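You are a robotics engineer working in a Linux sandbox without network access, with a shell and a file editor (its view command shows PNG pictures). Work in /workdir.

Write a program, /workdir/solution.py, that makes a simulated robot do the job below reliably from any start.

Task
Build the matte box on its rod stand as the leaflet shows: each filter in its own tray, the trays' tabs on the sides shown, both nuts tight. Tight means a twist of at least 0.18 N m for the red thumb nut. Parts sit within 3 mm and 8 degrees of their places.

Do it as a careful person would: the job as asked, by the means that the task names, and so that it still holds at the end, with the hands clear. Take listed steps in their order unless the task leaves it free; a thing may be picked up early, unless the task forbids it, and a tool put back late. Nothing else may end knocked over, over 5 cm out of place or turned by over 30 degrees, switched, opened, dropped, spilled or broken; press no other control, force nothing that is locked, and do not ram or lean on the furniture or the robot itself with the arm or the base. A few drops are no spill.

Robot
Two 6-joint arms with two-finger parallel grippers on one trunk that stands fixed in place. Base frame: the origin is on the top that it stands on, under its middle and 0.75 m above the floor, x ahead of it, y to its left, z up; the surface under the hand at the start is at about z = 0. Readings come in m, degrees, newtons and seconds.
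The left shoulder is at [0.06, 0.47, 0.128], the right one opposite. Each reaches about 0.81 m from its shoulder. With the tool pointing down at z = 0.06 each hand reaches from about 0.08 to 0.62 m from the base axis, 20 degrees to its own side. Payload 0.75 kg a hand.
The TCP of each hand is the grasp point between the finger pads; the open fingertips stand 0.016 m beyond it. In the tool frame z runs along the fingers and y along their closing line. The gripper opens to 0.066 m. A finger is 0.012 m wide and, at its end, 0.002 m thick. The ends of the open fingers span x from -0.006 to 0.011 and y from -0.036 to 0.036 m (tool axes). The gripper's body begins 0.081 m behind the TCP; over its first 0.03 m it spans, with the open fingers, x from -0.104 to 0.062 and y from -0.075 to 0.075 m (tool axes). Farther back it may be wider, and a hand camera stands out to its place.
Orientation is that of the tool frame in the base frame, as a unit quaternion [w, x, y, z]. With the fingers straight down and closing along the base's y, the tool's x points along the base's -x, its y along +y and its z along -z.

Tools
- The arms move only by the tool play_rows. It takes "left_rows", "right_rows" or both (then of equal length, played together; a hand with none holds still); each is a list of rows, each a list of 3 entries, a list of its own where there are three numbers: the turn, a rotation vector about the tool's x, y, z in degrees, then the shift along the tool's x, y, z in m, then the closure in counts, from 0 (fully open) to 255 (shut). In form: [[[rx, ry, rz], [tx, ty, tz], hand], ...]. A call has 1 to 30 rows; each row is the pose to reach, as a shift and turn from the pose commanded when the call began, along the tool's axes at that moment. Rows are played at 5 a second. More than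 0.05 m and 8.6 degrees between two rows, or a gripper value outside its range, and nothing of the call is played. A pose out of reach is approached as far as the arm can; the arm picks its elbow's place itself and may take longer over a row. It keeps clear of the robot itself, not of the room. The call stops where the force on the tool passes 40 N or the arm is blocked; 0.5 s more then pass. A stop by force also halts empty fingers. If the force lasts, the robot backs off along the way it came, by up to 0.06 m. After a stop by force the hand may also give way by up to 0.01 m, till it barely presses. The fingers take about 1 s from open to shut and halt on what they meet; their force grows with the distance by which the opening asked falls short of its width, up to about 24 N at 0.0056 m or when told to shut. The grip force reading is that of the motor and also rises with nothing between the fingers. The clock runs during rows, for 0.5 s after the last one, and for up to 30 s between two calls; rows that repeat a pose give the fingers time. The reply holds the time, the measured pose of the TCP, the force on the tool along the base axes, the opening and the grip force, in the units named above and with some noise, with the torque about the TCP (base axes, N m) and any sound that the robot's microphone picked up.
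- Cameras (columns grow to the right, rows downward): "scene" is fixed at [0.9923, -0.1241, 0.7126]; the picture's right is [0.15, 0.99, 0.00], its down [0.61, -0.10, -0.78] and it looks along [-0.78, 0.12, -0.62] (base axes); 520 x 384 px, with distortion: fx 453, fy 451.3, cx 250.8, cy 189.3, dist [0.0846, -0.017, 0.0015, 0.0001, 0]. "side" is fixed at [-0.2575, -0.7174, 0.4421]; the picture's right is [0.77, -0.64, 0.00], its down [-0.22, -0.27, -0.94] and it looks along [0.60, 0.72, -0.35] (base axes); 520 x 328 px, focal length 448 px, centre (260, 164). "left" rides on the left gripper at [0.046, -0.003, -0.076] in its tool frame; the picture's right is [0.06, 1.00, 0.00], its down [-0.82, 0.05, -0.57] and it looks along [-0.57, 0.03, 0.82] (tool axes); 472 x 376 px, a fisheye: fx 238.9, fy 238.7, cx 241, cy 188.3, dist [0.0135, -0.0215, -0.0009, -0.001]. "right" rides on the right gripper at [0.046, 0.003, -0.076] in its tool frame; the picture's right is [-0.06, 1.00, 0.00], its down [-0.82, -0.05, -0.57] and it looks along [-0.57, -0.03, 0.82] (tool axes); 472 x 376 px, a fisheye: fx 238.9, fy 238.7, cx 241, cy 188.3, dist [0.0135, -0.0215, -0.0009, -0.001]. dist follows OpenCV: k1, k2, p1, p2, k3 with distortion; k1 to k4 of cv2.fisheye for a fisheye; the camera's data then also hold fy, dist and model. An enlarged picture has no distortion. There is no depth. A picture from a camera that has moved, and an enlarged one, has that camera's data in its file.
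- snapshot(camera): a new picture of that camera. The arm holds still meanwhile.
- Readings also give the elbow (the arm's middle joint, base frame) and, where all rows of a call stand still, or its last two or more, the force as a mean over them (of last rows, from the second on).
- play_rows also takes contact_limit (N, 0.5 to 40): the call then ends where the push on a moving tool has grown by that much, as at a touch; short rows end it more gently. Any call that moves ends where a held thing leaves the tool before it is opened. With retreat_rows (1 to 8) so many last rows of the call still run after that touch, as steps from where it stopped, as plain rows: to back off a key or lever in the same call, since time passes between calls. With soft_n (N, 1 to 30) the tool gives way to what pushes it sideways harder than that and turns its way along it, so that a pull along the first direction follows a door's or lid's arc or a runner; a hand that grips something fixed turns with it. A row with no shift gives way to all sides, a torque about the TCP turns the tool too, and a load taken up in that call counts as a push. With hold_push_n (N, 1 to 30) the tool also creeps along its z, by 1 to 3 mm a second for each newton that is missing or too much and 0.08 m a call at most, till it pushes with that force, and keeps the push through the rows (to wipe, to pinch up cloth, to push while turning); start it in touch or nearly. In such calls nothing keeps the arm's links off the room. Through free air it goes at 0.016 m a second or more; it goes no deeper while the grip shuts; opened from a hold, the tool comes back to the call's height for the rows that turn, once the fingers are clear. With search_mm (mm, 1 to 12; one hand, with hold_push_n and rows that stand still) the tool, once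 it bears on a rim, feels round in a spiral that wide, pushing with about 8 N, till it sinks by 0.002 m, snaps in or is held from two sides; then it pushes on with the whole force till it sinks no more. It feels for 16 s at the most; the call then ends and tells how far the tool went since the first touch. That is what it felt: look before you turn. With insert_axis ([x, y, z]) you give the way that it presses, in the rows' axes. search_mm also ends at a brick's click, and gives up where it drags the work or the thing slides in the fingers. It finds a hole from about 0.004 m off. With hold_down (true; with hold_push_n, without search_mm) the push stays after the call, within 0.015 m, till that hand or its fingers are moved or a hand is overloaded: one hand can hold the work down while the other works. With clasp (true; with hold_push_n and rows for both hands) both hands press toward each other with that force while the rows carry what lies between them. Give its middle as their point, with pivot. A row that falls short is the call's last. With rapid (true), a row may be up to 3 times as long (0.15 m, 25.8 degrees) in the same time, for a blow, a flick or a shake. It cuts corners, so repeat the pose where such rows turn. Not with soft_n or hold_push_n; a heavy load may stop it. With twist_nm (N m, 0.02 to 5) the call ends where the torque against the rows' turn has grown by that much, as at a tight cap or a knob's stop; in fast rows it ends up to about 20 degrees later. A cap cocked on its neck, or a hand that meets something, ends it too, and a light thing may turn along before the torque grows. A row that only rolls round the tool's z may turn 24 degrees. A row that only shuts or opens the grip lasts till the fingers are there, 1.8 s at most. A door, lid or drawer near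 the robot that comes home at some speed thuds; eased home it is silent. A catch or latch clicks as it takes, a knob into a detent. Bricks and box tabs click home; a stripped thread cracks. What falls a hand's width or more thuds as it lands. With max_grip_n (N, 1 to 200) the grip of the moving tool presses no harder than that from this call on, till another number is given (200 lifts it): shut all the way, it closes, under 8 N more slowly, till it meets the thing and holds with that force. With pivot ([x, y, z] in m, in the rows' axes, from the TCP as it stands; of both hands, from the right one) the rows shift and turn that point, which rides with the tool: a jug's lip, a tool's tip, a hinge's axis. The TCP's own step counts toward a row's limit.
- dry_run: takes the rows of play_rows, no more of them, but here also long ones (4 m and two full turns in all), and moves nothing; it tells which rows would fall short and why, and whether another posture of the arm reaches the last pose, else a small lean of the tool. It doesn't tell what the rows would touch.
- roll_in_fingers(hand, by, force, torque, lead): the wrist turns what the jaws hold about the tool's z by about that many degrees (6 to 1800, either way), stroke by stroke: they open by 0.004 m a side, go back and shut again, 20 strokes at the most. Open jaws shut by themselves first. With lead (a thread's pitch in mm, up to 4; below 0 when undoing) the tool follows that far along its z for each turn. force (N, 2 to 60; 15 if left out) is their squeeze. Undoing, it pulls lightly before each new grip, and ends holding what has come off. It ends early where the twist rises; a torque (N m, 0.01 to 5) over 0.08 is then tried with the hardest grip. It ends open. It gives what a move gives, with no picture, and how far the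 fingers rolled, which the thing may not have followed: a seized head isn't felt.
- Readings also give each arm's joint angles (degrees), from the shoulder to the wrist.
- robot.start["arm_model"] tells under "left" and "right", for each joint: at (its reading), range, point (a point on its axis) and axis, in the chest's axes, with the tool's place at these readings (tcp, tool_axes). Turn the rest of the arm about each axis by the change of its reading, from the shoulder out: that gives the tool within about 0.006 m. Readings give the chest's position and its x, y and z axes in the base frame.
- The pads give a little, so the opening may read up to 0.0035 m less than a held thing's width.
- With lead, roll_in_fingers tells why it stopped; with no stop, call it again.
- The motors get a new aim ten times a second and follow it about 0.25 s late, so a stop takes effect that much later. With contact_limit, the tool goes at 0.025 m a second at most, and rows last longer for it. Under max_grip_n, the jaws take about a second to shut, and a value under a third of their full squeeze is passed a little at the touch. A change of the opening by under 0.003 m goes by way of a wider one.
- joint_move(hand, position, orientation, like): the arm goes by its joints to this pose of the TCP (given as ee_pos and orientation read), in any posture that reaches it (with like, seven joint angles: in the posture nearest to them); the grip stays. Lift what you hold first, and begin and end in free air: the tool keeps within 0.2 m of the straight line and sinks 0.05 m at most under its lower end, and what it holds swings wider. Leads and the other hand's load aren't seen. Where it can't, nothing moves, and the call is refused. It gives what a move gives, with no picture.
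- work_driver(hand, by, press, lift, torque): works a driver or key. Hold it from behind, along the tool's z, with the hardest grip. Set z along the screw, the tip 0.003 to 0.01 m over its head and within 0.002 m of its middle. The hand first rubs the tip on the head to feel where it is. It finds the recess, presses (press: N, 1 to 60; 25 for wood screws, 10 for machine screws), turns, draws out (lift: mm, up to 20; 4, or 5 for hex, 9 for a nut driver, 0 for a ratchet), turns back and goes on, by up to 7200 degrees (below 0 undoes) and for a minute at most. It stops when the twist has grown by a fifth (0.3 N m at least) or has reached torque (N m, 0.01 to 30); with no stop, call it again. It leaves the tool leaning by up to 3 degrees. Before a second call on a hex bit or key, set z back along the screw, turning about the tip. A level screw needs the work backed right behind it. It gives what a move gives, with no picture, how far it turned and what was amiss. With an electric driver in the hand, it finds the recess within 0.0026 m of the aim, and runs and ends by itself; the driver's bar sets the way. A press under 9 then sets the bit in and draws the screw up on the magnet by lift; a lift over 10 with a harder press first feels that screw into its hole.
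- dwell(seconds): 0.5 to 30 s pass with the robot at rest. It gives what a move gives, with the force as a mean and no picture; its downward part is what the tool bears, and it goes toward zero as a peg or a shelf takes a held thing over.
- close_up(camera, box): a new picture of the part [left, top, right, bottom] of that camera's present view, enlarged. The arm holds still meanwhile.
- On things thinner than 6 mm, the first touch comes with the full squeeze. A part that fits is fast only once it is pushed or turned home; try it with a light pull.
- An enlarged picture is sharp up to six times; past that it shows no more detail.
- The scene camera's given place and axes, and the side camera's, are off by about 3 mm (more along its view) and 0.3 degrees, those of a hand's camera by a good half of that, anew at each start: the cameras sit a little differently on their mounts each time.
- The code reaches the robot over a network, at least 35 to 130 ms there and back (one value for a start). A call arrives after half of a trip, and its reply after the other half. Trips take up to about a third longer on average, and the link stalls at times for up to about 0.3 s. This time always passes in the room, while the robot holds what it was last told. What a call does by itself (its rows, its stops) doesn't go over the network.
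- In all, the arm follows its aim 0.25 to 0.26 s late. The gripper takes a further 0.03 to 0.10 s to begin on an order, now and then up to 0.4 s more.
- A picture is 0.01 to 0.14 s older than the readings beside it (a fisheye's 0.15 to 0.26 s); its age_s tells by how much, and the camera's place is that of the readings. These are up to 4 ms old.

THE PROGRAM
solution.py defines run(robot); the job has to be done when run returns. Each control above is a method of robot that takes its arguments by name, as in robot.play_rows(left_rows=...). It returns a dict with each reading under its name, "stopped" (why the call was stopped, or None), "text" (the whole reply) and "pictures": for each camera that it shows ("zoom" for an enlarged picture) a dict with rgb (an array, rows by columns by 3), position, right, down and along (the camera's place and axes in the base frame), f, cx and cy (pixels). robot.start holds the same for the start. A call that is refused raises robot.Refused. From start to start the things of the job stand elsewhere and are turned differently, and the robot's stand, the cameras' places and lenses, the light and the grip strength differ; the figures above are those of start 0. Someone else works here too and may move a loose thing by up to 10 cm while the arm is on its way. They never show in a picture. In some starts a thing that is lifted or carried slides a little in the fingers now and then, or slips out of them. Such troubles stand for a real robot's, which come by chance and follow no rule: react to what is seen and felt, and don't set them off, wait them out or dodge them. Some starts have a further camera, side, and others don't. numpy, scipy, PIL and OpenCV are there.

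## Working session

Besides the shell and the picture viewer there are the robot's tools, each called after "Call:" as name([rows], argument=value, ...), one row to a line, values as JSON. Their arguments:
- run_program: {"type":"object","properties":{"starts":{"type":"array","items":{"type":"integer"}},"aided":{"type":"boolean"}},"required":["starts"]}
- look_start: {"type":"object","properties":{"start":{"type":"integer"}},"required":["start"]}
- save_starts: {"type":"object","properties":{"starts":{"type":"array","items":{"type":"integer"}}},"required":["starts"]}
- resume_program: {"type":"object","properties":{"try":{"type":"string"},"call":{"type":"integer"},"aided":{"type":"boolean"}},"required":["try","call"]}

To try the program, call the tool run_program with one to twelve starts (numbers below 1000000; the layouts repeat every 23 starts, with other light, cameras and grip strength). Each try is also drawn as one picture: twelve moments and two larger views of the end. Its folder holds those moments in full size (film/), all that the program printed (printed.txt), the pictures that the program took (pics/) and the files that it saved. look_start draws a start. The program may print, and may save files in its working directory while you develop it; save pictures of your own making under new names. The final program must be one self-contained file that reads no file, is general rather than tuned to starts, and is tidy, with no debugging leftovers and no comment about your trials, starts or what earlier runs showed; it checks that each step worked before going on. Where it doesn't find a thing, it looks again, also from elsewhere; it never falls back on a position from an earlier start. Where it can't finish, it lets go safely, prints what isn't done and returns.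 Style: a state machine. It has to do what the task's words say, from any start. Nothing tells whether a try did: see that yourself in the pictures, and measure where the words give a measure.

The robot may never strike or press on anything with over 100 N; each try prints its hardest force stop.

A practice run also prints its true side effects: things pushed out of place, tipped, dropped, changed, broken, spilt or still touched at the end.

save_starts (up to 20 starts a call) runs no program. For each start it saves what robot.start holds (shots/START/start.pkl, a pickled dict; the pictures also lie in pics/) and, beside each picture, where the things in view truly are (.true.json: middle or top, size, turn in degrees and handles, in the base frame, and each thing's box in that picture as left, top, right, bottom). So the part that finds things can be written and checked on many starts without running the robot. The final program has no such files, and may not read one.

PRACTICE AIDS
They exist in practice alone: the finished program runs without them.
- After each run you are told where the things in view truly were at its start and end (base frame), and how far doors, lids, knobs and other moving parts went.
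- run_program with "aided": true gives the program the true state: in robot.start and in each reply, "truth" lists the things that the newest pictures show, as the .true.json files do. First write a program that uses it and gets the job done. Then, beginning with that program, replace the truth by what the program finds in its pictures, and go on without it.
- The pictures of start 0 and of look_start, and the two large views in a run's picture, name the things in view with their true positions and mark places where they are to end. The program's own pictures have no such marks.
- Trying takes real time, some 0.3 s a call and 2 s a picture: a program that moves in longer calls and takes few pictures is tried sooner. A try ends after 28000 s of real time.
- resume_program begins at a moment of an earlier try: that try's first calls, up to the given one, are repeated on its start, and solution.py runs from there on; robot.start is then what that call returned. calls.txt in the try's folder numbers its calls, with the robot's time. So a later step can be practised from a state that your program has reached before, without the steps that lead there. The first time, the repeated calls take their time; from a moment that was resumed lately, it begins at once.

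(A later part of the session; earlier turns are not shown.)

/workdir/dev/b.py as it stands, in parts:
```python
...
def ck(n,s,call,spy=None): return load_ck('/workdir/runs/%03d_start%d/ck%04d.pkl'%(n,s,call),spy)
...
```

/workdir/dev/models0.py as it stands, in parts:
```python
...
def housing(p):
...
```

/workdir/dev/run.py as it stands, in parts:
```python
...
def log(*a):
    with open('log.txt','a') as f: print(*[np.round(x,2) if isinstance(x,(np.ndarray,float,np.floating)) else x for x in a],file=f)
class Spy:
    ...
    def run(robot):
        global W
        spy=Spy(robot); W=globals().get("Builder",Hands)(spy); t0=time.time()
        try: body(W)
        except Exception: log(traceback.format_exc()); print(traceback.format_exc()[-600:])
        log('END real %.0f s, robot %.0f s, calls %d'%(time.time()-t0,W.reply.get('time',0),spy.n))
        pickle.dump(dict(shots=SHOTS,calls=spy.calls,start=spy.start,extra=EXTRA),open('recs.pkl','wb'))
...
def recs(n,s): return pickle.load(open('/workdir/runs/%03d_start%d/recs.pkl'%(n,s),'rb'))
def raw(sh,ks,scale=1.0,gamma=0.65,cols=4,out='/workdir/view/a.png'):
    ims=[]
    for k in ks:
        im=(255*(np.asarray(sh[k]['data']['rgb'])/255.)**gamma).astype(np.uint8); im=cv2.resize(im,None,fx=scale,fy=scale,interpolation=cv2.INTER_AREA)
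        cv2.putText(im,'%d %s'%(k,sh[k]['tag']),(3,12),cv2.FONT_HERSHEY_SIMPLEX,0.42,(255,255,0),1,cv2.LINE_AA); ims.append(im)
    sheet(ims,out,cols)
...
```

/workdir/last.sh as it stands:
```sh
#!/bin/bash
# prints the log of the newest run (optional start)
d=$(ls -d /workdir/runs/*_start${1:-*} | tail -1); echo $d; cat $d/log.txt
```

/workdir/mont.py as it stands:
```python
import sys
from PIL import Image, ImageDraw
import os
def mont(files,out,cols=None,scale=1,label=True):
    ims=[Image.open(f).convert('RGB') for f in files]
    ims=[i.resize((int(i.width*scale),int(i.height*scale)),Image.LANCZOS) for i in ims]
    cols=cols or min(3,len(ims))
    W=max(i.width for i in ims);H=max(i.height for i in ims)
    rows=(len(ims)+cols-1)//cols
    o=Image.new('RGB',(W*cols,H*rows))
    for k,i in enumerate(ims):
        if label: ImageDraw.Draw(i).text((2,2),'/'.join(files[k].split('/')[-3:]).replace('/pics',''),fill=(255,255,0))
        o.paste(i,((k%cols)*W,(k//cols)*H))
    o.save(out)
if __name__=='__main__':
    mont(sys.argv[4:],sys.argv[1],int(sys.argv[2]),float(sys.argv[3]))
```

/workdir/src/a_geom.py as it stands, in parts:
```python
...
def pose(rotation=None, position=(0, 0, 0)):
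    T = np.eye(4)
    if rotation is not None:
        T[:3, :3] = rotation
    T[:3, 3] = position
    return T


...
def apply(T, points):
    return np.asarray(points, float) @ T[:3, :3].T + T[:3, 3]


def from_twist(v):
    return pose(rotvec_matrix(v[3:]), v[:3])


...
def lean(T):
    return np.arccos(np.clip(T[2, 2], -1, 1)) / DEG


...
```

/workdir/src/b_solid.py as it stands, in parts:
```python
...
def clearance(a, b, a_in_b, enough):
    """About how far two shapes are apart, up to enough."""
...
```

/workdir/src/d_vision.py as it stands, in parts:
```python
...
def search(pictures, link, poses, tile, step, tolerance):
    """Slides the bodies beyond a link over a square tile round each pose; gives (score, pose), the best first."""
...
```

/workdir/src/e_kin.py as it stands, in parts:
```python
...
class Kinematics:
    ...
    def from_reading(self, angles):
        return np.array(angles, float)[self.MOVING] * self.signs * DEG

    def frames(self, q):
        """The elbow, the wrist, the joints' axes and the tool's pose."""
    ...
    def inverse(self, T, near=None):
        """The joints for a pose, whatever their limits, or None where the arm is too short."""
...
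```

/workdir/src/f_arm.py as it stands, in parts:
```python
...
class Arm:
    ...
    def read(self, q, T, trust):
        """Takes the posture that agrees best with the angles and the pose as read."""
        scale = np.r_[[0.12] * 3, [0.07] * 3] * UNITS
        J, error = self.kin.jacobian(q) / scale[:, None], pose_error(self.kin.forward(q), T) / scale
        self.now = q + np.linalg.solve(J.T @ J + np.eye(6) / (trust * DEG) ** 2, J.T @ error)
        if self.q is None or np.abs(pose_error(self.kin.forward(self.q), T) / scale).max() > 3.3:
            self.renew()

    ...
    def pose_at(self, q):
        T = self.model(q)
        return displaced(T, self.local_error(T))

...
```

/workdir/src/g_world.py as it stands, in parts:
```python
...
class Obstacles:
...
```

```bash
cd /workdir; ./last.sh 0 | grep -v -E "stroke|nut height|scan|orient" | cut -c1-200 | awk '/== CHECK housing/{p=1} p{print}' | head -60; python3 mont.py view/a.png 3 0.6 runs/026_start12/ov16{0,1,2,3,4,6}.png
```

```text
== CHECK housing #93 t 237 real 326 cpu 82
   measure housing #95 pics 34-35 r0.72/299 merit 0.86>0.87 moved [-0.1 -0.   0.9 -0.4 -0.4 -0. ] sd 0.34 0.17  TRUE-BELIEF [-0.4 -0.5 -0.9] yaw -90.0 tilt 0
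   check housing [-0.16  0.01  0.85 -0.12  0.01  0.47] (-110.0 13.1 40.9 h-90 l0.6) TRUE-BELIEF [-0.4 -0.5 -0.9] yaw -90.0 tilt 0
== PLAN first nut #95 t 237 real 331 cpu 84
   leg first nut fit left lean 25 merit 14.6 goal (-82.0 45.0 53.0 h-30 l0.0) 
== TAKE first nut #95 t 237 real 332 cpu 85
   measure first nut #98 pics 36-37 l0.55/168 merit 0.82>0.77 moved [ 0.  -4.2  0.4 -0.1  0.2  2.2] sd 0.33 0.83  TRUE-BELIEF [-0.   0.1 -0.4] yaw -68.0 tilt 0
   reach #102 [ 0.62  0.88 -3.22  0.22  0.14  0.04] [-0.33  0.11 -0.7   0.04  0.52  0.14]
   gripped #103 24.3 23.4 [ 1.6  -0.45 -0.59 -0.17 -0.14  0.18]
== FIT first nut #104 t 258 real 354 cpu 87
   measure first nut #111 pics 38-40 l0.68/227 r0.70/361 merit 0.73>0.75 moved [-0.1 -0.1  0.2  0.2  0.5 -0.3] sd 0.21 1.72  
   hover #112 [-1.01  0.64  1.73]
   hover #113 [-0.04 -1.16 -1.23]
   measure first nut #115 pics 41-42 l0.72/221 r0.71/341 merit 0.75>0.75 moved [ 0.2 -1.  -0.5 -1.4  0.   0. ] sd 0.47 1.99  
   hover #116 [-0.58  1.01  0.62]
   hover #117 [ 1.14 -1.37  1.11]
   hover #118 [-1.01 -0.27 -0.92]
   pressed #119 [ 0.65 -0.81  0.4 ]
   pressed #120 [ 1.13 -0.88  0.39]
   pressed #121 [ 1.95 -0.83  0.19]
   hover #123 [-0.69  1.11 -0.1 ]
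   hover #124 [-0.39  0.1   0.72]
   measure first nut #126 pics 43-44 l0.69/223 r0.70/343 merit 0.75>0.80 moved [ 0.   0.8  0.7  0.3 -0.3 -0. ] sd 0.44 1.99  
   hover #127 [-0.58  0.27  0.27]
   pressed #128 [ 2.29 -0.99  0.71]
   pressed #129 [ 2.55 -1.84  1.04]
   pressed #130 [ 3.11 -1.52  0.77]
   hover #132 [-0.45 -0.01  0.5 ]
   measure first nut #134 pics 45-46 l0.72/225 r0.67/342 merit 0.77>0.79 moved [ 0.  -0.4 -0.3 -0.1  0.2  0. ] sd 0.44 1.99  
   hover #135 [1.03 0.77 0.25]
   hover #136 [-0.77 -0.68  0.6 ]
   pressed #137 [ 1.13 -1.78  0.71]
   pressed #138 [ 1.56 -2.3   0.52]
   pressed #139 [ 1.79 -2.07  0.6 ]
   hover #141 [-1.33  0.18  0.22]
   hover #142 [ 0.72 -0.93  0.13]
   measure first nut #144 pics 47-48 l0.70/221 r0.70/343 merit 0.78>0.78 moved [ 0.  -0.1 -0.1  0.1  0.2  0. ] sd 0.43 1.99  
   hover #145 [-0.63  0.03 -0.77]
   pressed #146 [ 1.6  -1.54  0.33]
   pressed #147 [ 1.74 -1.69  0.31]
   pressed #148 [ 1.94 -1.7   0.44]
   SETBACK #149 FIT the first nut didn't enter its guides
== RECOVER first nut #149 t 366 real 523 cpu 100
== FIT first nut #149 t 366 real 523 cpu 100
   measure first nut #154 pics 49-51 l0.69/229 r0.70/356 merit 0.73>0.78 moved [-0.2  0.8  0.5  1.4 -0.2  0.2] sd 0.20 1.70  
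   hover #155 [-1.03  0.96  2.07]
   hover #156 [-0.42 -0.04  0.23]
   measure first nut #158 pics 52-53 l0.69/221 r0.71/351 merit 0.78>0.80 moved [ 0.2 -0.6 -0.3 -1.3  0.1 -0. ] sd 0.45 2.00  
   hover #159 [-0.78 -0.03  0.12]
   pressed #160 [ 0.96 -2.13  0.91]
   pressed #161 [ 1.26 -2.38  0.87]
   pressed #162 [ 2.28 -2.55  0.89]
   hover #164 [-0.08 -1.9   0.1 ]
   hover #165 [-0.34  1.63 -1.57]
   measure first nut #167 pics 54-55 l0.71/228 r0.71/346 merit 0.74>0.77 moved [ 0.   0.1  0.1  0.  -0.2 -0. ] sd 0.47 1.99  
   hover #168 [ 0.07 -1.3   1.73]
   hover #169 [-0.34  0.54 -0.54]
   pressed #170 [ 1.12 -0.81  1.25]
   pressed #171 [ 1.48 -1.19  1.13]
   pressed #172 [ 1.84 -1.45  1.24]
```

View /workdir/view/a.png

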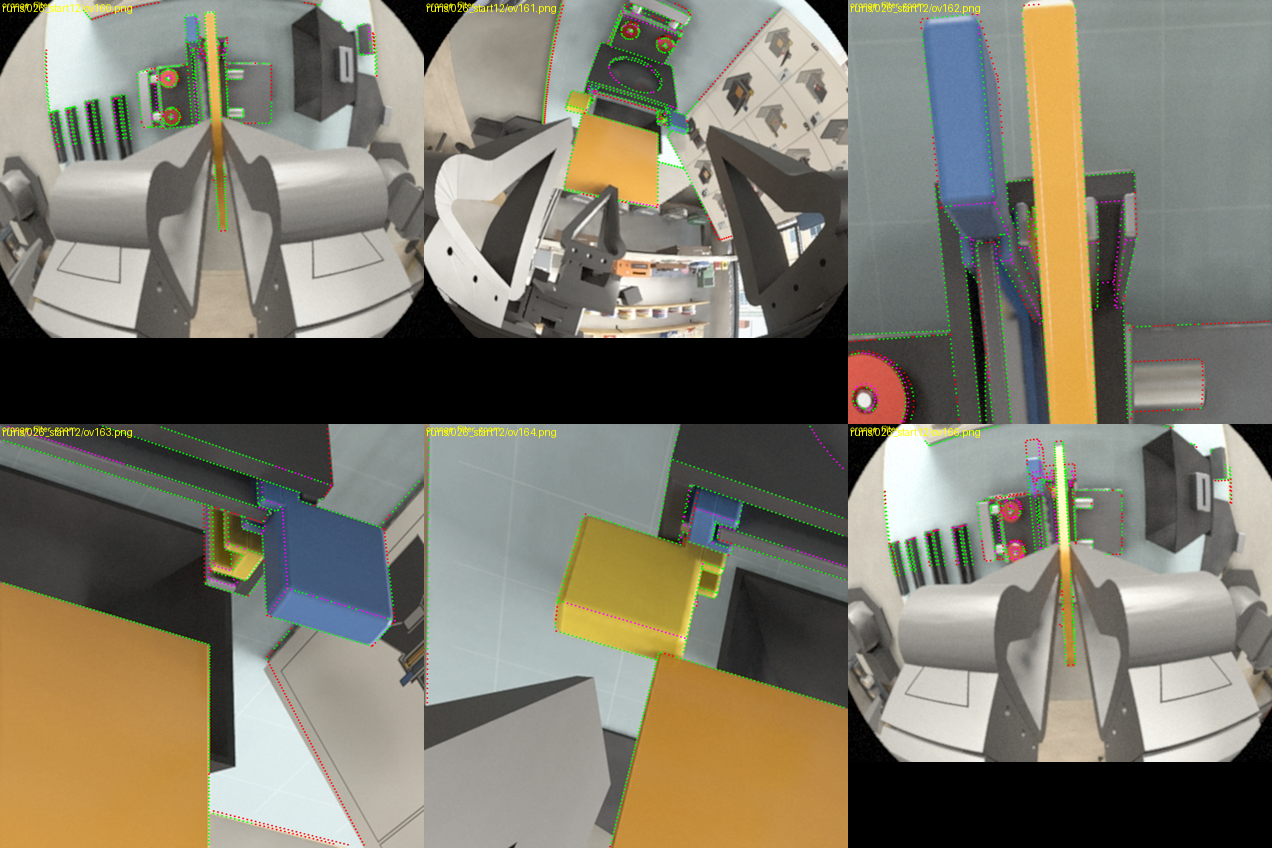

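```bash
cd /workdir; ls runs/026_start0 | grep -v -E "^ov|^ck"; python3 - <<'E'
exec(open('/workdir/dev/run.py').read())
r=recs(26,0); sh=r['shots']
print([(k,s['tag'],s['arm']) for k,s in enumerate(sh) if 36<=k<70])
raw(sh,[37,40,49,50,51,55],scale=0.9,cols=3)
for k in (118,119,120,121): print(k,r['calls'][k-1][0],r['calls'][k-1][2]['left_ee_pos'],r['calls'][k-1][2]['left_ft_force'],r['calls'][k-1][2]['left_width'],r['calls'][k-1][2]['left_orientation'])
E
```

```text
calls.txt
film
film.png
log.txt
pics
printed.txt
recs.pkl
solution.py
[(36, 'first nut', 'left'), (37, 'first nut zoom', 'left'), (38, 'first nut', 'left'), (39, 'first nut', 'right'), (40, 'first nut zoom', 'right'), (41, 'first nut', 'left'), (42, 'first nut', 'right'), (43, 'first nut', 'left'), (44, 'first nut', 'right'), (45, 'first nut', 'left'), (46, 'first nut', 'right'), (47, 'first nut', 'left'), (48, 'first nut', 'right'), (49, 'first nut', 'left'), (50, 'first nut', 'right'), (51, 'first nut zoom', 'right'), (52, 'first nut', 'left'), (53, 'first nut', 'right'), (54, 'first nut', 'left'), (55, 'first nut', 'right'), (56, 'first nut', 'left'), (57, 'first nut', 'right'), (58, 'first nut', 'left'), (59, 'first nut', 'right'), (60, 'first nut', 'left'), (61, 'first nut', 'right'), (62, 'first nut zoom', 'right'), (63, 'first nut', 'left'), (64, 'first nut', 'right'), (65, 'first nut', 'left'), (66, 'first nut', 'right'), (67, 'first nut', 'left'), (68, 'first nut', 'right'), (69, 'first nut', 'left')]
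118 play_rows [0.3263, -0.0206, 0.094] [0.2, -0.6, -0.5] 0.0243 [0.085, 0.851, 0.488, -0.174]
119 play_rows [0.3274, -0.0217, 0.0923] [2.0, -2.6, 9.1] 0.0243 [0.09, 0.848, 0.491, -0.179]
120 play_rows [0.3276, -0.0219, 0.0923] [5.3, -7.2, 4.0] 0.0243 [0.092, 0.85, 0.488, -0.176]
121 play_rows [0.3283, -0.0223, 0.092] [6.3, -6.9, 4.4] 0.0243 [0.095, 0.849, 0.489, -0.176]
```

View /workdir/view/a.png

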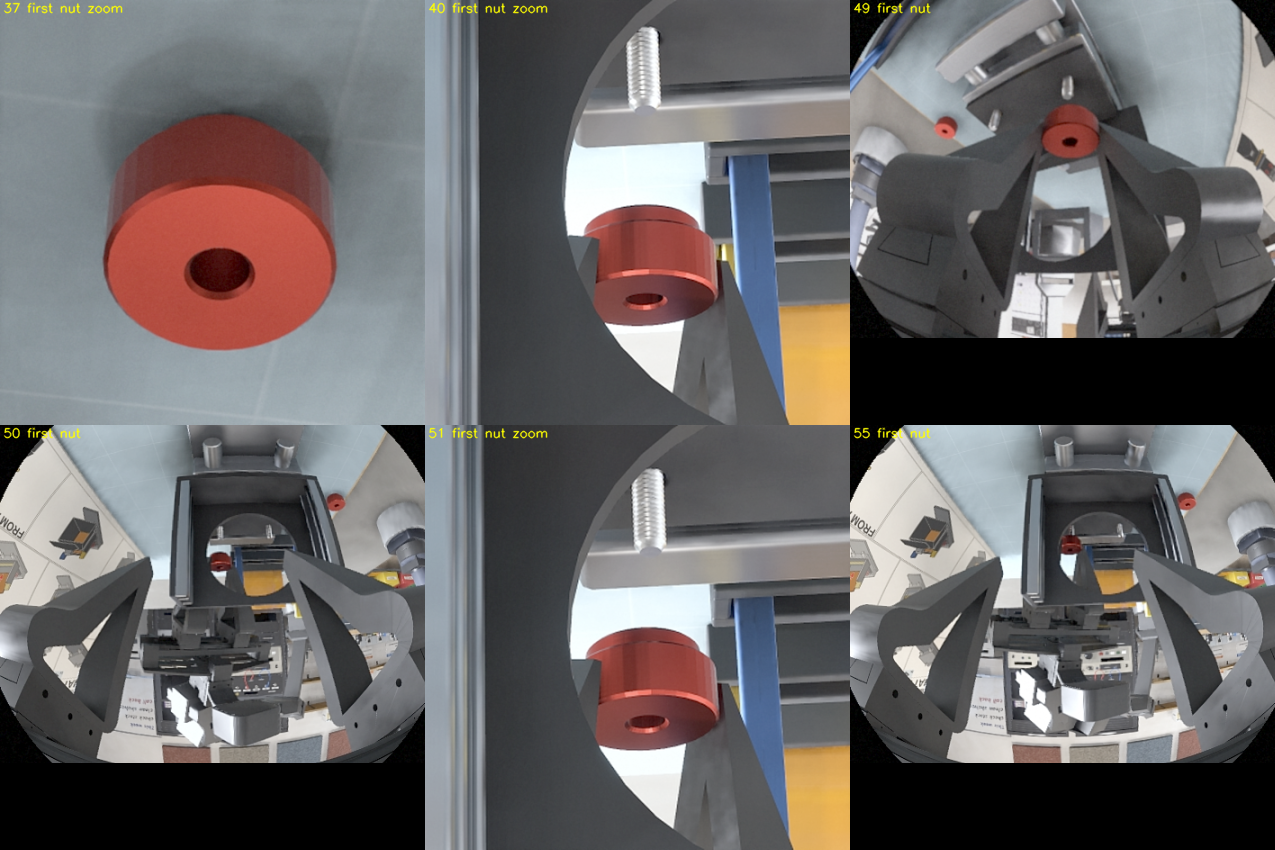

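```bash
cd /workdir; for s in 4 7 12; do ./last.sh $s | grep -v -E "stroke|nut height|scan|orient" | cut -c1-170 | awk '/== FIT .* nut/{p=1} /== SCREW/{p=0} p{print}' | grep -E "pressed|check|measure|FIT|lowered"; done | head -70;  ./last.sh 0 | grep -E "pressed" | tail -22 | awk '{print $3,$4,$5,$6}' | tr '\n' ' '
```

```text
== FIT first nut #108 t 249 real 350 cpu 75
   measure first nut #115 pics 39-41 r0.59/239 l0.68/374 merit 0.78>0.77 moved [-2.1  0.7 -0.2  0.1  0.   0. ] sd 0.34 1.86  
   measure first nut #119 pics 42-43 r0.60/235 l0.67/353 merit 0.77>0.80 moved [-0.4  0.3 -0.4  1.2  1.2 -0. ] sd 0.64 1.98  
   pressed #122 [ 0.66 -0.08 -5.37]
   measure first nut #124 pics 44-45 r0.55/226 l0.68/346 merit 0.75>0.80 moved [-0.   0.1 -0.1  0.6  0.1 -0. ] sd 0.66 1.98  
   lowered #125 7.0 [ 1.05  0.37 -2.11] [5.2, 8.3, 1.1]
   measure first nut #130 pics 46-47 r0.59/281 merit 0.79>0.84 moved [ 1.3 -0.3  0.3 -0.1  0.1 -0.1] sd 0.20 0.58  TRUE-BELIEF [ 0.7 -1.1 -0.3] yaw 167.0 tilt 0
   check first nut [ 1.31 -0.28  0.33] (-82.7 46.1 52.3 h135 l0.2) TRUE-BELIEF [ 0.7 -1.1 -0.3] yaw 167.0 tilt 0
== FIT first nut #142 t 321 real 452 cpu 89
   measure first nut #146 pics 50-51 r0.63/206 l0.70/338 merit 0.75>0.78 moved [-1.6  0.5 -1.3  1.1  1.6  0. ] sd 0.65 2.00  
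   measure first nut #150 pics 52-53 r0.63/195 l0.71/324 merit 0.76>0.79 moved [ 0.4 -0.1  0.3 -0.3  0.6 -0. ] sd 0.66 1.99  
   pressed #152 [-0.13 -0.3  -5.06]
   measure first nut #154 pics 54-55 r0.58/189 l0.70/321 merit 0.78>0.78 moved [ 0.  -0.   0.   0.1 -0.3  0.1] sd 0.66 1.99  
   lowered #155 7.0 [ 0.23 -0.26 -1.11] [1.6, 0.5, 1.9]
   measure first nut #160 pics 56-57 r0.59/246 merit 0.79>0.79 moved [ 1.  -0.3 -0.6 -0.1  0.2  0. ] sd 0.21 0.60  TRUE-BELIEF [ 0.5 -0.9  0.6] yaw 167.0 tilt 0
   check first nut [ 1.01 -0.29 -0.58] (-82.5 45.9 51.4 h135 l0.2) TRUE-BELIEF [ 0.5 -0.9  0.6] yaw 167.0 tilt 0
== FIT second nut #359 t 801 real 1059 cpu 135
   measure second nut #363 pics 82-83 r0.67/348 l0.67/384 merit 0.80>0.85 moved [-0.6 -0.2 -0.2  0.1  0.7 -0. ] sd 0.55 1.98  
   measure second nut #367 pics 84-85 r0.69/268 l0.64/373 merit 0.78>0.78 moved [ 0.2  0.   0.6  0.   0.1 -0. ] sd 0.61 1.98  
   pressed #369 [-0.13 -0.71 -5.56]
   measure second nut #371 pics 86-87 r0.71/218 l0.66/365 merit 0.78>0.81 moved [-0.5 -0.1 -0.8  0.1 -0.1  0. ] sd 0.81 2.98  
   lowered #372 7.0 [-0.71 -0.14  0.29] [-2.3, -2.8, 1.0]
   measure second nut #377 pics 88-89 r0.68/474 merit 0.64>0.81 moved [-0.6 -0.4  0.8 -0.   0.2  0.1] sd 0.24 0.56  TRUE-BELIEF [ 0.2 -0.7 -0.8] yaw 18.0 tilt 0
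   check second nut [-0.64 -0.41  0.79] (-138.2 45.7 52.8 h-105 l0.2) TRUE-BELIEF [ 0.2 -0.7 -0.8] yaw 18.0 tilt 0
== FIT first nut #70 t 159 real 219 cpu 53
   measure first nut #78 pics 25-27 r0.65/205 l0.70/409 merit 0.70>0.70 moved [ 0.7 -0.7  0.3 -0.4  0.2  0.2] sd 0.21 1.70  
   measure first nut #82 pics 28-29 r0.68/188 l0.70/387 merit 0.74>0.79 moved [ 0.4 -0.5 -1.2  0.3 -0.7  0. ] sd 0.58 1.98  
   pressed #86 [-0.58 -0.77 -6.68]
   measure first nut #88 pics 30-31 r0.68/189 l0.69/382 merit 0.71>0.78 moved [ 0.3 -0.  -0.3  0.4 -1.2  0. ] sd 0.54 1.97  
   lowered #89 7.0 [-0.99 -0.73  0.77] [-5.0, -10.4, -1.5]
   measure first nut #94 pics 32-33 r0.67/245 merit 0.70>0.85 moved [-0.  -0.5 -0.2  0.1 -0.3  0.2] sd 0.19 0.58  TRUE-BELIEF [0.4 0.3 0.2] yaw 46.0 tilt 0
   check first nut [-0.02 -0.51 -0.17] (-82.4 44.7 51.8 h-45 l0.3) TRUE-BELIEF [0.4 0.3 0.2] yaw 46.0 tilt 0
== FIT second nut #285 t 653 real 874 cpu 99
   measure second nut #291 pics 58-60 l0.67/276 r0.62/378 merit 0.71>0.73 moved [ 0.4  0.3 -0.2  0.1 -0.5 -0.3] sd 0.19 1.81  
   measure second nut #295 pics 61-62 l0.64/275 r0.62/352 merit 0.77>0.80 moved [-1.1 -1.4 -1.1 -1.2  1.1  0. ] sd 0.42 2.00  
   pressed #297 [ 0.27 -1.33 -4.4 ]
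   measure second nut #299 pics 63-64 l0.64/274 r0.62/343 merit 0.71>0.74 moved [-0.4 -0.3 -0.4 -0.4  1.4  0.1] sd 0.45 1.98  
   lowered #300 7.0 [ 0.36 -1.4  -0.24] [-2.6, 4.6, 0.2]
   measure second nut #305 pics 65-66 l0.67/354 merit 0.83>0.75 moved [ 0.8  1.2  2.5  0.5 -0.5  0.5] sd 0.18 0.60  TRUE-BELIEF [-0.8 -1.2 -2.5] yaw -68.0 tilt 0
   check second nut [0.84 1.25 2.48] (-137.2 46.2 54.5 h0 l0.7) TRUE-BELIEF [-0.8 -1.2 -2.5] yaw -68.0 tilt 0
== FIT first nut #124 t 289 real 387 cpu 88
   measure first nut #130 pics 38-40 r0.63/223 l0.70/366 merit 0.74>0.77 moved [-0.1 -0.2 -0.8 -0.  -0.  -0.1] sd 0.35 1.84  
   measure first nut #134 pics 41-42 r0.61/229 l0.67/361 merit 0.74>0.78 moved [ 0.1 -0.6 -0.5 -1.2 -0.2  0. ] sd 0.65 1.99  
   pressed #136 [ 0.51 -0.47 -6.23]
   measure first nut #138 pics 43-44 r0.57/219 l0.67/351 merit 0.77>0.80 moved [-0.2  0.5  0.4  0.2  0.8 -0. ] sd 0.66 1.99  
   lowered #139 7.0 [0.68 0.19 0.51] [-3.2, -9.5, 0.0]
   measure first nut #144 pics 45-46 r0.59/269 merit 0.78>0.85 moved [-0.7  0.3  0.5  0.3  0.2 -0.2] sd 0.22 0.62  TRUE-BELIEF [ 0.7 -0.2 -0.5] yaw 118.0 tilt 0
   check first nut [-0.75  0.26  0.51] (-82.7 45.3 52.5 h-0 l0.3) TRUE-BELIEF [ 0.7 -0.2 -0.5] yaw 118.0 tilt 0
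== FIT second nut #326 t 737 real 960 cpu 126
   measure second nut #332 pics 69-70 r0.68/243 l0.69/360 merit 0.78>0.81 moved [ 1.3 -0.3 -0.8 -0.1 -1.8  0. ] sd 0.62 1.99  
   measure second nut #336 pics 71-72 r0.66/216 l0.68/356 merit 0.77>0.83 moved [-0.3  0.   0.5  0.2  0.2  0. ] sd 0.60 1.99  
   pressed #338 [-0.26  0.9  -5.37]
   measure second nut #340 pics 73-74 r0.67/192 l0.68/350 merit 0.81>0.83 moved [-0.1  0.   0.  -0.2 -0.1  0. ] sd 0.63 1.99  
   lowered #341 7.0 [ 0.06 -0.01 -1.28] [0.8, 2.5, 6.6]
   measure second nut #346 pics 75-76 r0.63/243 merit 0.76>0.80 moved [ 0.4  0.  -0.   0.2  0.2  0.2] sd 0.22 0.61  TRUE-BELIEF [-0.1  0.4  0. ] yaw -30.0 tilt 0
   check second nut [ 0.36  0.01 -0.03] (-137.9 44.7 52.0 h-75 l0.2) TRUE-BELIEF [-0.1  0.4  0. ] yaw -30.0 tilt 0
[ 1.1 -1.02 0.72] [ 0.58 -0.73 -0.03] [ 1.14 -1. 0.01] [ 1.2 -1.36 -0.18] [ 1.38 -1.48 0.68] [ 1.82 -1.78 0.7 [ 2.03 -1.83 0.82] [1.08 0.65 0.79]  [ 0.51 -0.31 0.75] [ 0.91 -0.58 0.67] [ 2.79 -1.95 0.63] [ 2.95 -2.06 0.7 [ 3.21 -2.48 0.59] [ 2.19 -1.24 0.72] [ 2.65 -1.41 0.75] [ 3.6 -1.78 0.59] [ 1.23 -2.15 0.13] [ 1.26 -2.23 0.13] [ 2.26 -1.7 0.04] [ 1.86 -1.08 0.68] [ 2.2 -1.23 0.66] [ 3.23 -1.14 0.33] 
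```

```bash
cd /workdir; python3 - <<'E'
exec(open('/workdir/dev/b.py').read())
r=recs(26,0)
for k in (117,118,119,120,121,122,127,128,129,130,136,137,138): 
    c=r['calls'][k-1][2]; print(k,c['left_ee_pos'],c['left_ft_force'],c['left_wrist_torque'])
w=ck(26,0,149); a=w.left
q=a.kin.from_reading(r['calls'][147][2]['left_joint angles'])
ob=Obstacles([(HOUSING,w.housing.T)])
parts=a.parts(q,0.0243)
print([round(ob.clearance([p],0.08)*1000,1) for p in parts])
T=a.pose_at(q); P=apply(inv(T)@w.housing.T,HOUSING.samples)*1000
m=(P[:,2]<-40); print(P[m][np.argsort(np.abs(P[m][:,0]))[:8]])
r=recs(26,12)
for k in (135,136,137): 
    c=r['calls'][k-1][2]; print(k,c['right_ee_pos'],c['right_ft_force'],c['right_wrist_torque'])
E
```

```text
117 [0.3275, -0.0225, 0.096] [2.8, -3.9, 1.0] [0.09, 0.05, 0.0]
118 [0.3263, -0.0206, 0.094] [0.2, -0.6, -0.5] [0.02, -0.07, 0.09]
119 [0.3274, -0.0217, 0.0923] [2.0, -2.6, 9.1] [0.18, 0.14, 0.03]
120 [0.3276, -0.0219, 0.0923] [5.3, -7.2, 4.0] [0.15, 0.04, 0.03]
121 [0.3283, -0.0223, 0.092] [6.3, -6.9, 4.4] [0.13, 0.05, 0.04]
122 [0.3286, -0.0223, 0.0965] [1.4, -3.1, -0.7] [0.01, -0.06, 0.1]
127 [0.3265, -0.0208, 0.0944] [-1.0, 2.9, -0.8] [0.04, 0.1, 0.06]
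128 [0.3282, -0.0231, 0.0917] [3.1, -3.7, 9.9] [0.2, 0.13, 0.06]
129 [0.3279, -0.0239, 0.0921] [3.5, -4.4, 3.0] [-0.04, -0.02, 0.11]
130 [0.3285, -0.0239, 0.0918] [7.0, -9.0, 2.8] [0.05, 0.0, -0.08]
136 [0.3259, -0.0206, 0.0949] [-3.4, 4.3, -1.4] [-0.08, -0.01, -0.03]
137 [0.3267, -0.0221, 0.0919] [3.4, -3.2, 9.2] [0.21, 0.11, 0.04]
138 [0.3268, -0.0229, 0.0917] [7.8, -9.1, 4.2] [0.07, 0.07, 0.05]
[16.9, 14.2, 25.2, 73.3, np.float64(77.8)]
[[-43.091  49.598 -47.764]
 [-46.794  51.925 -46.042]
 [-47.148  41.904 -46.093]
 [-49.084  47.581 -45.099]
 [-50.851  44.231 -44.371]
 [-51.205  34.21  -44.422]
 [-53.826  56.342 -42.772]
 [-54.908  36.537 -42.7  ]]
135 [0.2742, -0.0173, 0.0944] [-0.3, -1.3, -0.3] [0.05, 0.0, 0.01]
136 [0.2748, -0.0179, 0.0854] [0.3, 0.7, 1.6] [-0.08, 0.11, 0.08]Traceback (most recent call last):
  File "<stdin>", line 14, in <module>
KeyError: 'right_ee_pos'
```

```bash
cd /workdir; python3 - <<'E'
exec(open('/workdir/dev/b.py').read())
for s,ks in ((0,(38,41,43,45,47,49,52,54,56,58,60,63)),(4,(39,42,44,50,52,82,84)),(7,(25,28,30,58,61,63)),(12,(38,41,43,69,71))):
    r=recs(26,s); sh=r['shots']
    snaps=[(i,c) for i,c in enumerate(r['calls']) if c[0] in('snapshot','close_up') and c[1].get('camera') in('left','right')]
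    b=None
    for i,c in snaps:
        for t in c[2].get('truth',[]):
            if t['name']=='matte box kit board': b=np.array(t['centre'])*(1,1,0)+(0,0,.011)
    import re
    L=[l for l in open('/workdir/runs/026_start%d/log.txt'%s) if 'measure' in l and ' nut #' in l]
    out=[]
    for l in L:
        m=re.search(r'measure (\w+ nut) #(\d+) pics (\d+)-',l); name,n,k=m[1],int(m[2]),int(m[3])
        if k not in ks: continue
        T=sh[k]['things'][name][1]; mid=apply(T,NUT.middle)
        cand=[t for c in r['calls'][n-3:n] for t in c[2].get('truth',[]) if t['name']=='red thumb nut']
        if not cand: continue
        t=min(cand,key=lambda t:np.linalg.norm(t['centre']-b-mid))
        st=[t for c in r['calls'][n-3:n] for t in c[2].get('truth',[]) if 'stand' in t['name']]
        print(s,k,np.round((t['centre']-b-mid)*1000,1),'tilt',t['tilt'],'bel %.1f'%lean(T),'stand',np.round((st[0]['centre']-b)*1000,1) if st else '',st[0]['yaw'] if st else '')
E
```

```text
0 38 [ 0.3  0.4 -0.4] tilt 0 bel 0.6 stand [-110.   -5.   31.] -90.0
0 41 [0.9 0.7 0.3] tilt 0 bel 1.5 stand [-110.   -5.   31.] -90.0
0 43 [ 0.1  0.1 -0.9] tilt 1 bel 0.3 stand [-110.   -5.   31.] -90.0
0 45 [0.1 0.5 0.3] tilt 1 bel 0.2 stand [-110.   -5.   31.] -90.0
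0 47 [0.4 0.7 0.4] tilt 1 bel 0.2 stand [-110.   -5.   31.] -90.0
0 49 [-0.1 -0.   0. ] tilt 2 bel 1.8 stand [-110.   -5.   31.] -90.0
0 52 [ 0.   1.  -0.6] tilt 0 bel 1.6 stand [-110.   -5.   31.] -90.0
0 54 [ 0.5  0.9 -0.1] tilt 1 bel 0.3 stand [-110.   -5.   31.] -90.0
0 56 [ 0.6 -0.   0. ] tilt 1 bel 0.6 stand [-110.   -5.   31.] -90.0
0 58 [ 0.3  0.1 -0.6] tilt 1 bel 0.4 stand [-110.   -5.   31.] -90.0
0 60 [ 0.3 -0.9  0.3] tilt 2 bel 1.8 stand [-110.   -5.   31.] -90.0
0 63 [ 0.4 -0.2  0.3] tilt 1 bel 1.4 stand [-110.   -5.   31.] -90.0
4 39 [ 1.  -0.6  0.2] tilt 0 bel 0.3 stand [-110.   -5.   31.] -90.0
4 42 [0.1 0.5 0. ] tilt 0 bel 1.4 stand [-110.   -5.   31.] -90.0
4 44 [0.1 0.  0.7] tilt 2 bel 0.5 stand [-110.   -5.   31.] -90.0
4 50 [-0.2 -0.3  0.5] tilt 0 bel 2.3 stand [-110.   -5.   31.] -90.0
4 52 [-0.2  0.2  1.2] tilt 2 bel 0.9 stand [-110.   -5.   31.] -90.0
4 82 [-0.  -1.4  0.3] tilt 0 bel 0.4 stand [-110.   -5.   31.] -90.0
4 84 [ 0.6 -0.4 -0.2] tilt 0 bel 0.1 stand [-110.   -5.   31.] -90.0
7 25 [ 0.5 -0.1 -0.2] tilt 1 bel 0.2 stand [-110.   -5.   31.] -90.0
7 28 [0.6 0.2 0.9] tilt 1 bel 0.7 stand [-110.   -5.   31.] -90.0
7 30 [0.2 0.6 1.4] tilt 1 bel 0.9 stand [-110.   -5.   31.] -90.0
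7 58 [1.  0.3 0.1] tilt 0 bel 0.9 stand [-110.   -5.   31.] -90.0
7 61 [1.1 0.9 1.1] tilt 1 bel 1.9 stand [-110.   -5.   31.] -90.0
7 63 [1.2 1.2 1.8] tilt 1 bel 2.0 stand [-110.   -5.   31.] -90.0
12 38 [1.1 0.1 0. ] tilt 0 bel 0.3 stand [-110.   -5.   31.] -90.0
12 41 [-0.   0.8  0. ] tilt 0 bel 1.2 stand [-110.   -5.   31.] -90.0
12 43 [-0.3  0.7 -0. ] tilt 1 bel 0.6 stand [-110.   -5.   31.] -90.0
12 69 [ 0.3  1.4 -0. ] tilt 0 bel 1.8 stand [-110.   -5.   31.] -90.0
12 71 [0.7 0.7 0.1] tilt 1 bel 0.6 stand [-110.   -5.   31.] -90.0
```

```bash
cd /workdir; for s in 0 4 7 12; do ./last.sh $s | grep -E "check (housing|blue|yellow)|gripped" | cut -c1-170 | head -8; echo; done; python3 mont.py view/a.png 2 1.25 start0/pics/000_scene.png start0/pics/000_side.png; cat start0/pics/000_scene.json | head -c 1500; ls start0/pics
```

```text
   gripped #38 4.2 24.1 [-0.78 -0.24 -0.36 -0.08  0.09  0.11]
   gripped #68 4.2 24.5 [-0.36  0.82 -0.34 -0.07  0.12  0.22]
   check housing [-0.16  0.01  0.85 -0.12  0.01  0.47] (-110.0 13.1 40.9 h-90 l0.6) TRUE-BELIEF [-0.4 -0.5 -0.9] yaw -90.0 tilt 0
   gripped #103 24.3 23.4 [ 1.6  -0.45 -0.59 -0.17 -0.14  0.18]

   gripped #38 3.9 29.6 [ 0.72 -0.55 -0.48 -0.   -0.2  -0.32]
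   gripped #54 3.9 30.1 [-0.53  0.7  -0.48  0.06 -0.03  0.05]
   check housing [0.78 1.02 0.12 0.96 1.02 0.  ] (-109.1 12.1 40.0 h-90 l0.2) TRUE-BELIEF [-0.  0.  0.] yaw -90.0 tilt 0
   gripped #107 24.6 30.3 [-0.12  0.03 -0.31 -0.26 -0.15  0.26]
   gripped #141 25.0 30.0 [ 0.94  0.14 -3.14  0.05  0.08  0.27]
   gripped #358 25.0 29.7 [ 0.88 -0.06  0.59 -0.35 -0.03  0.04]
   gripped #577 26.1 30.2 [ 0.35  0.13 -0.32 -0.17 -0.13 -0.  ]
   check blue tray [ 0.47 -1.73 -0.74  0.48 -1.74 -1.68] (-111.1 -7.4 45.0 h-90 l0.5) TRUE-BELIEF [ 0.6 -0.   1.1] yaw -90.0 tilt 0

   gripped #36 4.0 33.4 [ 1.16  0.44  0.07  0.12 -0.23 -0.22]
   check housing [0.58 0.38 1.45 0.18 0.37 1.06] (-109.4 12.6 41.2 h-90 l0.4) TRUE-BELIEF [ 0.  -0.6 -1.2] yaw -90.0 tilt 0
   gripped #69 24.3 33.7 [ 0.63  0.59 -0.09  0.04 -0.03  0.08]
   gripped #284 24.8 33.2 [-0.4  -1.14  0.24  0.05  0.06  0.15]
   gripped #486 26.2 33.1 [ 0.68 -0.28 -0.72 -0.09  0.19  0.24]
   check blue tray [ 0.26 -1.49 -0.97  0.09 -1.49 -1.2 ] (-109.9 -6.7 45.3 h-89 l0.2) TRUE-BELIEF [1.1 1.6 0.7] yaw -89.0 tilt 0
   gripped #525 3.0 33.5 [-0.01 -0.32 -0.02 -0.03  0.1  -0.02]
   gripped #539 3.0 33.4 [ 1.04 -0.79 -1.27 -0.33  0.03 -0.07]

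   gripped #37 4.0 33.2 [ 1.03  1.45 -0.2   0.2  -0.19  0.05]
   gripped #55 24.2 33.4 [ 1.01 -0.77 -1.51 -0.03 -0.08  0.19]
   gripped #72 4.0 33.3 [-1.65  0.02 -1.49  0.18  0.31 -0.13]
   gripped #91 3.9 33.2 [-0.88  0.21  0.08  0.08  0.17  0.04]
   check housing [-0.01  0.68  1.35 -0.49  0.68  0.97] (-109.0 13.3 41.1 h-90 l0.4) TRUE-BELIEF [-0.3 -0.1 -1.1] yaw -89.0 tilt 0
   gripped #123 24.8 32.6 [-0.17 -0.21 -1.1   0.12 -0.13  0.19]
   gripped #325 24.2 33.4 [-0.26  0.24  0.38  0.3  -0.07  0.01]
   gripped #528 26.2 33.2 [-1.01 -0.33 -0.56  0.07  0.04  0.03]

{"position": [0.9923, -0.1241, 0.7126], "right": [0.1541, 0.9881, 0.0], "down": [0.6125, -0.0955, -0.7847], "along": [-0.7753, 0.1209, -0.6199], "f": 453.0, "cx": 250.8, "cy": 189.3, "fy": 451.3, "dist": [0.0846, -0.017, 0.0015, 0.0001, 0], "model": "radial", "age_s": 0.081}000_left.json
000_left.png
000_right.json
000_right.png
000_scene.json
000_scene.png
000_side.json
000_side.png
```

View /workdir/view/a.png

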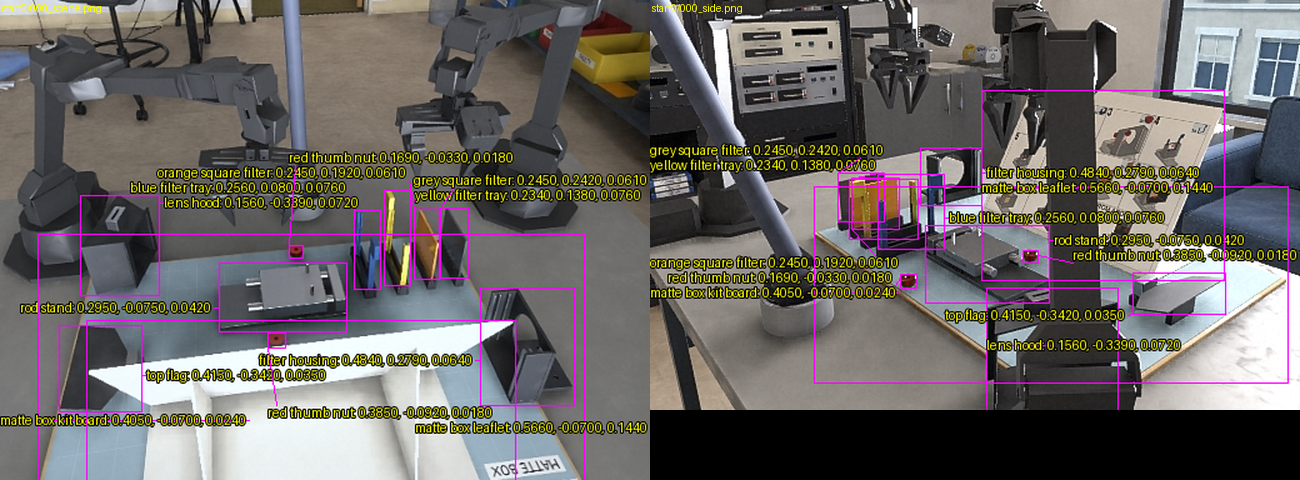

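```bash
cd /workdir
cat > dev/a_sag.py <<'E'
exec(open('/workdir/dev/b.py').read())
def pairs(n,s):
    r=recs(n,s); out=[]
    arms={nm:Arm(nm,r['start']) for nm in('left','right')}; cmd={}
    for name,kw,rep in r['calls']:
        if name=='joint_move':
            w,x,y,z=kw['orientation']; cmd[kw['hand']]=pose(Rotation.from_quat([x,y,z,w]).as_matrix(),kw['position'])
        if name=='play_rows':
            for nm,a in arms.items():
                rows=kw.get(nm+'_rows')
                if rows and cmd.get(nm) is not None:
                    if rep['stopped']: cmd[nm]=None; continue
                    v=rows[-1]; cmd[nm]=cmd[nm]@from_twist(np.r_[v[1],np.array(v[0])*DEG])
                    q=a.kin.from_reading(rep[nm+'_joint angles']); aim=a.kin.inverse(cmd[nm],q)
                    if aim is not None and len(rows)>5 and 'soft_n' not in kw and 'max_grip_n' not in kw: out.append((a,q,aim,rep[nm+'_width'],rep[nm+'_grip_force'],s))
    return out
def torques(a,q):
    elbow,wrist,axes,T=a.kin.frames(q); cs=np.array([a.kin.shoulder,a.kin.shoulder,elbow,wrist,wrist,wrist])
    def tq(p,upto): 
        t=(np.cross(p-cs,-UP)*axes).sum(1); t[upto:]=0; return t
    def td(d): return (np.cross(d,-UP)*axes).sum(1)
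    return np.array([tq(elbow,2),tq(wrist,3),td(T[:3,2]),td(T[:3,0])])
if __name__=='__main__':
    D=[p for s in(0,4,7,12) for p in pairs(26,s)]
    seen=set(); E=[]
    for d in D:
        key=(d[5],d[0].name,tuple(np.round(d[1]/DEG/4)))
        if key not in seen and d[4]<3: seen.add(key); E.append(d)
    print(len(D),len(E))
    Y=np.array([(q-aim)/DEG for a,q,aim,*_ in E]); X=np.array([torques(a,q) for a,q,*_ in E]); old=np.array([a.sag(q)/DEG for a,q,*_ in E])
    print('old resid sd',(Y-old).std(0),'mean',(Y-old).mean(0))
    for j in range(6):
        A=X[:,:,j]; use=np.abs(A).max(0)>1e-6
        if not use.any(): continue
        c=np.zeros(4); c[use]=np.linalg.lstsq(A[:,use],Y[:,j],rcond=None)[0]; res=Y[:,j]-A@c
        print(j,c,'sd',res.std().round(3),'per start',[round(res[[e[5]==s for e in E]].mean(),2) for s in(0,4,7,12)])
E
python3 dev/a_sag.py
```

```text
651 147
old resid sd [0.458 0.368 0.511 0.289 0.37  0.45 ] mean [ 0.255 -0.07   0.121 -0.08   0.011  0.247]
1 [ 0.668  1.848  0.111 -0.04 ] sd 0.362 per start [np.float64(-0.07), np.float64(-0.12), np.float64(-0.09), np.float64(0.2)]
2 [0.    2.42  0.234 0.099] sd 0.509 per start [np.float64(-0.15), np.float64(0.32), np.float64(0.02), np.float64(-0.21)]
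3 [ 0.     0.     0.113 -0.198] sd 0.273 per start [np.float64(0.0), np.float64(-0.02), np.float64(-0.0), np.float64(-0.2)]
4 [ 0.     0.     0.164 -0.016] sd 0.365 per start [np.float64(0.14), np.float64(-0.24), np.float64(0.04), np.float64(0.02)]
5 [0.    0.    0.    0.501] sd 0.45 per start [np.float64(0.04), np.float64(0.06), np.float64(0.27), np.float64(0.47)]
```

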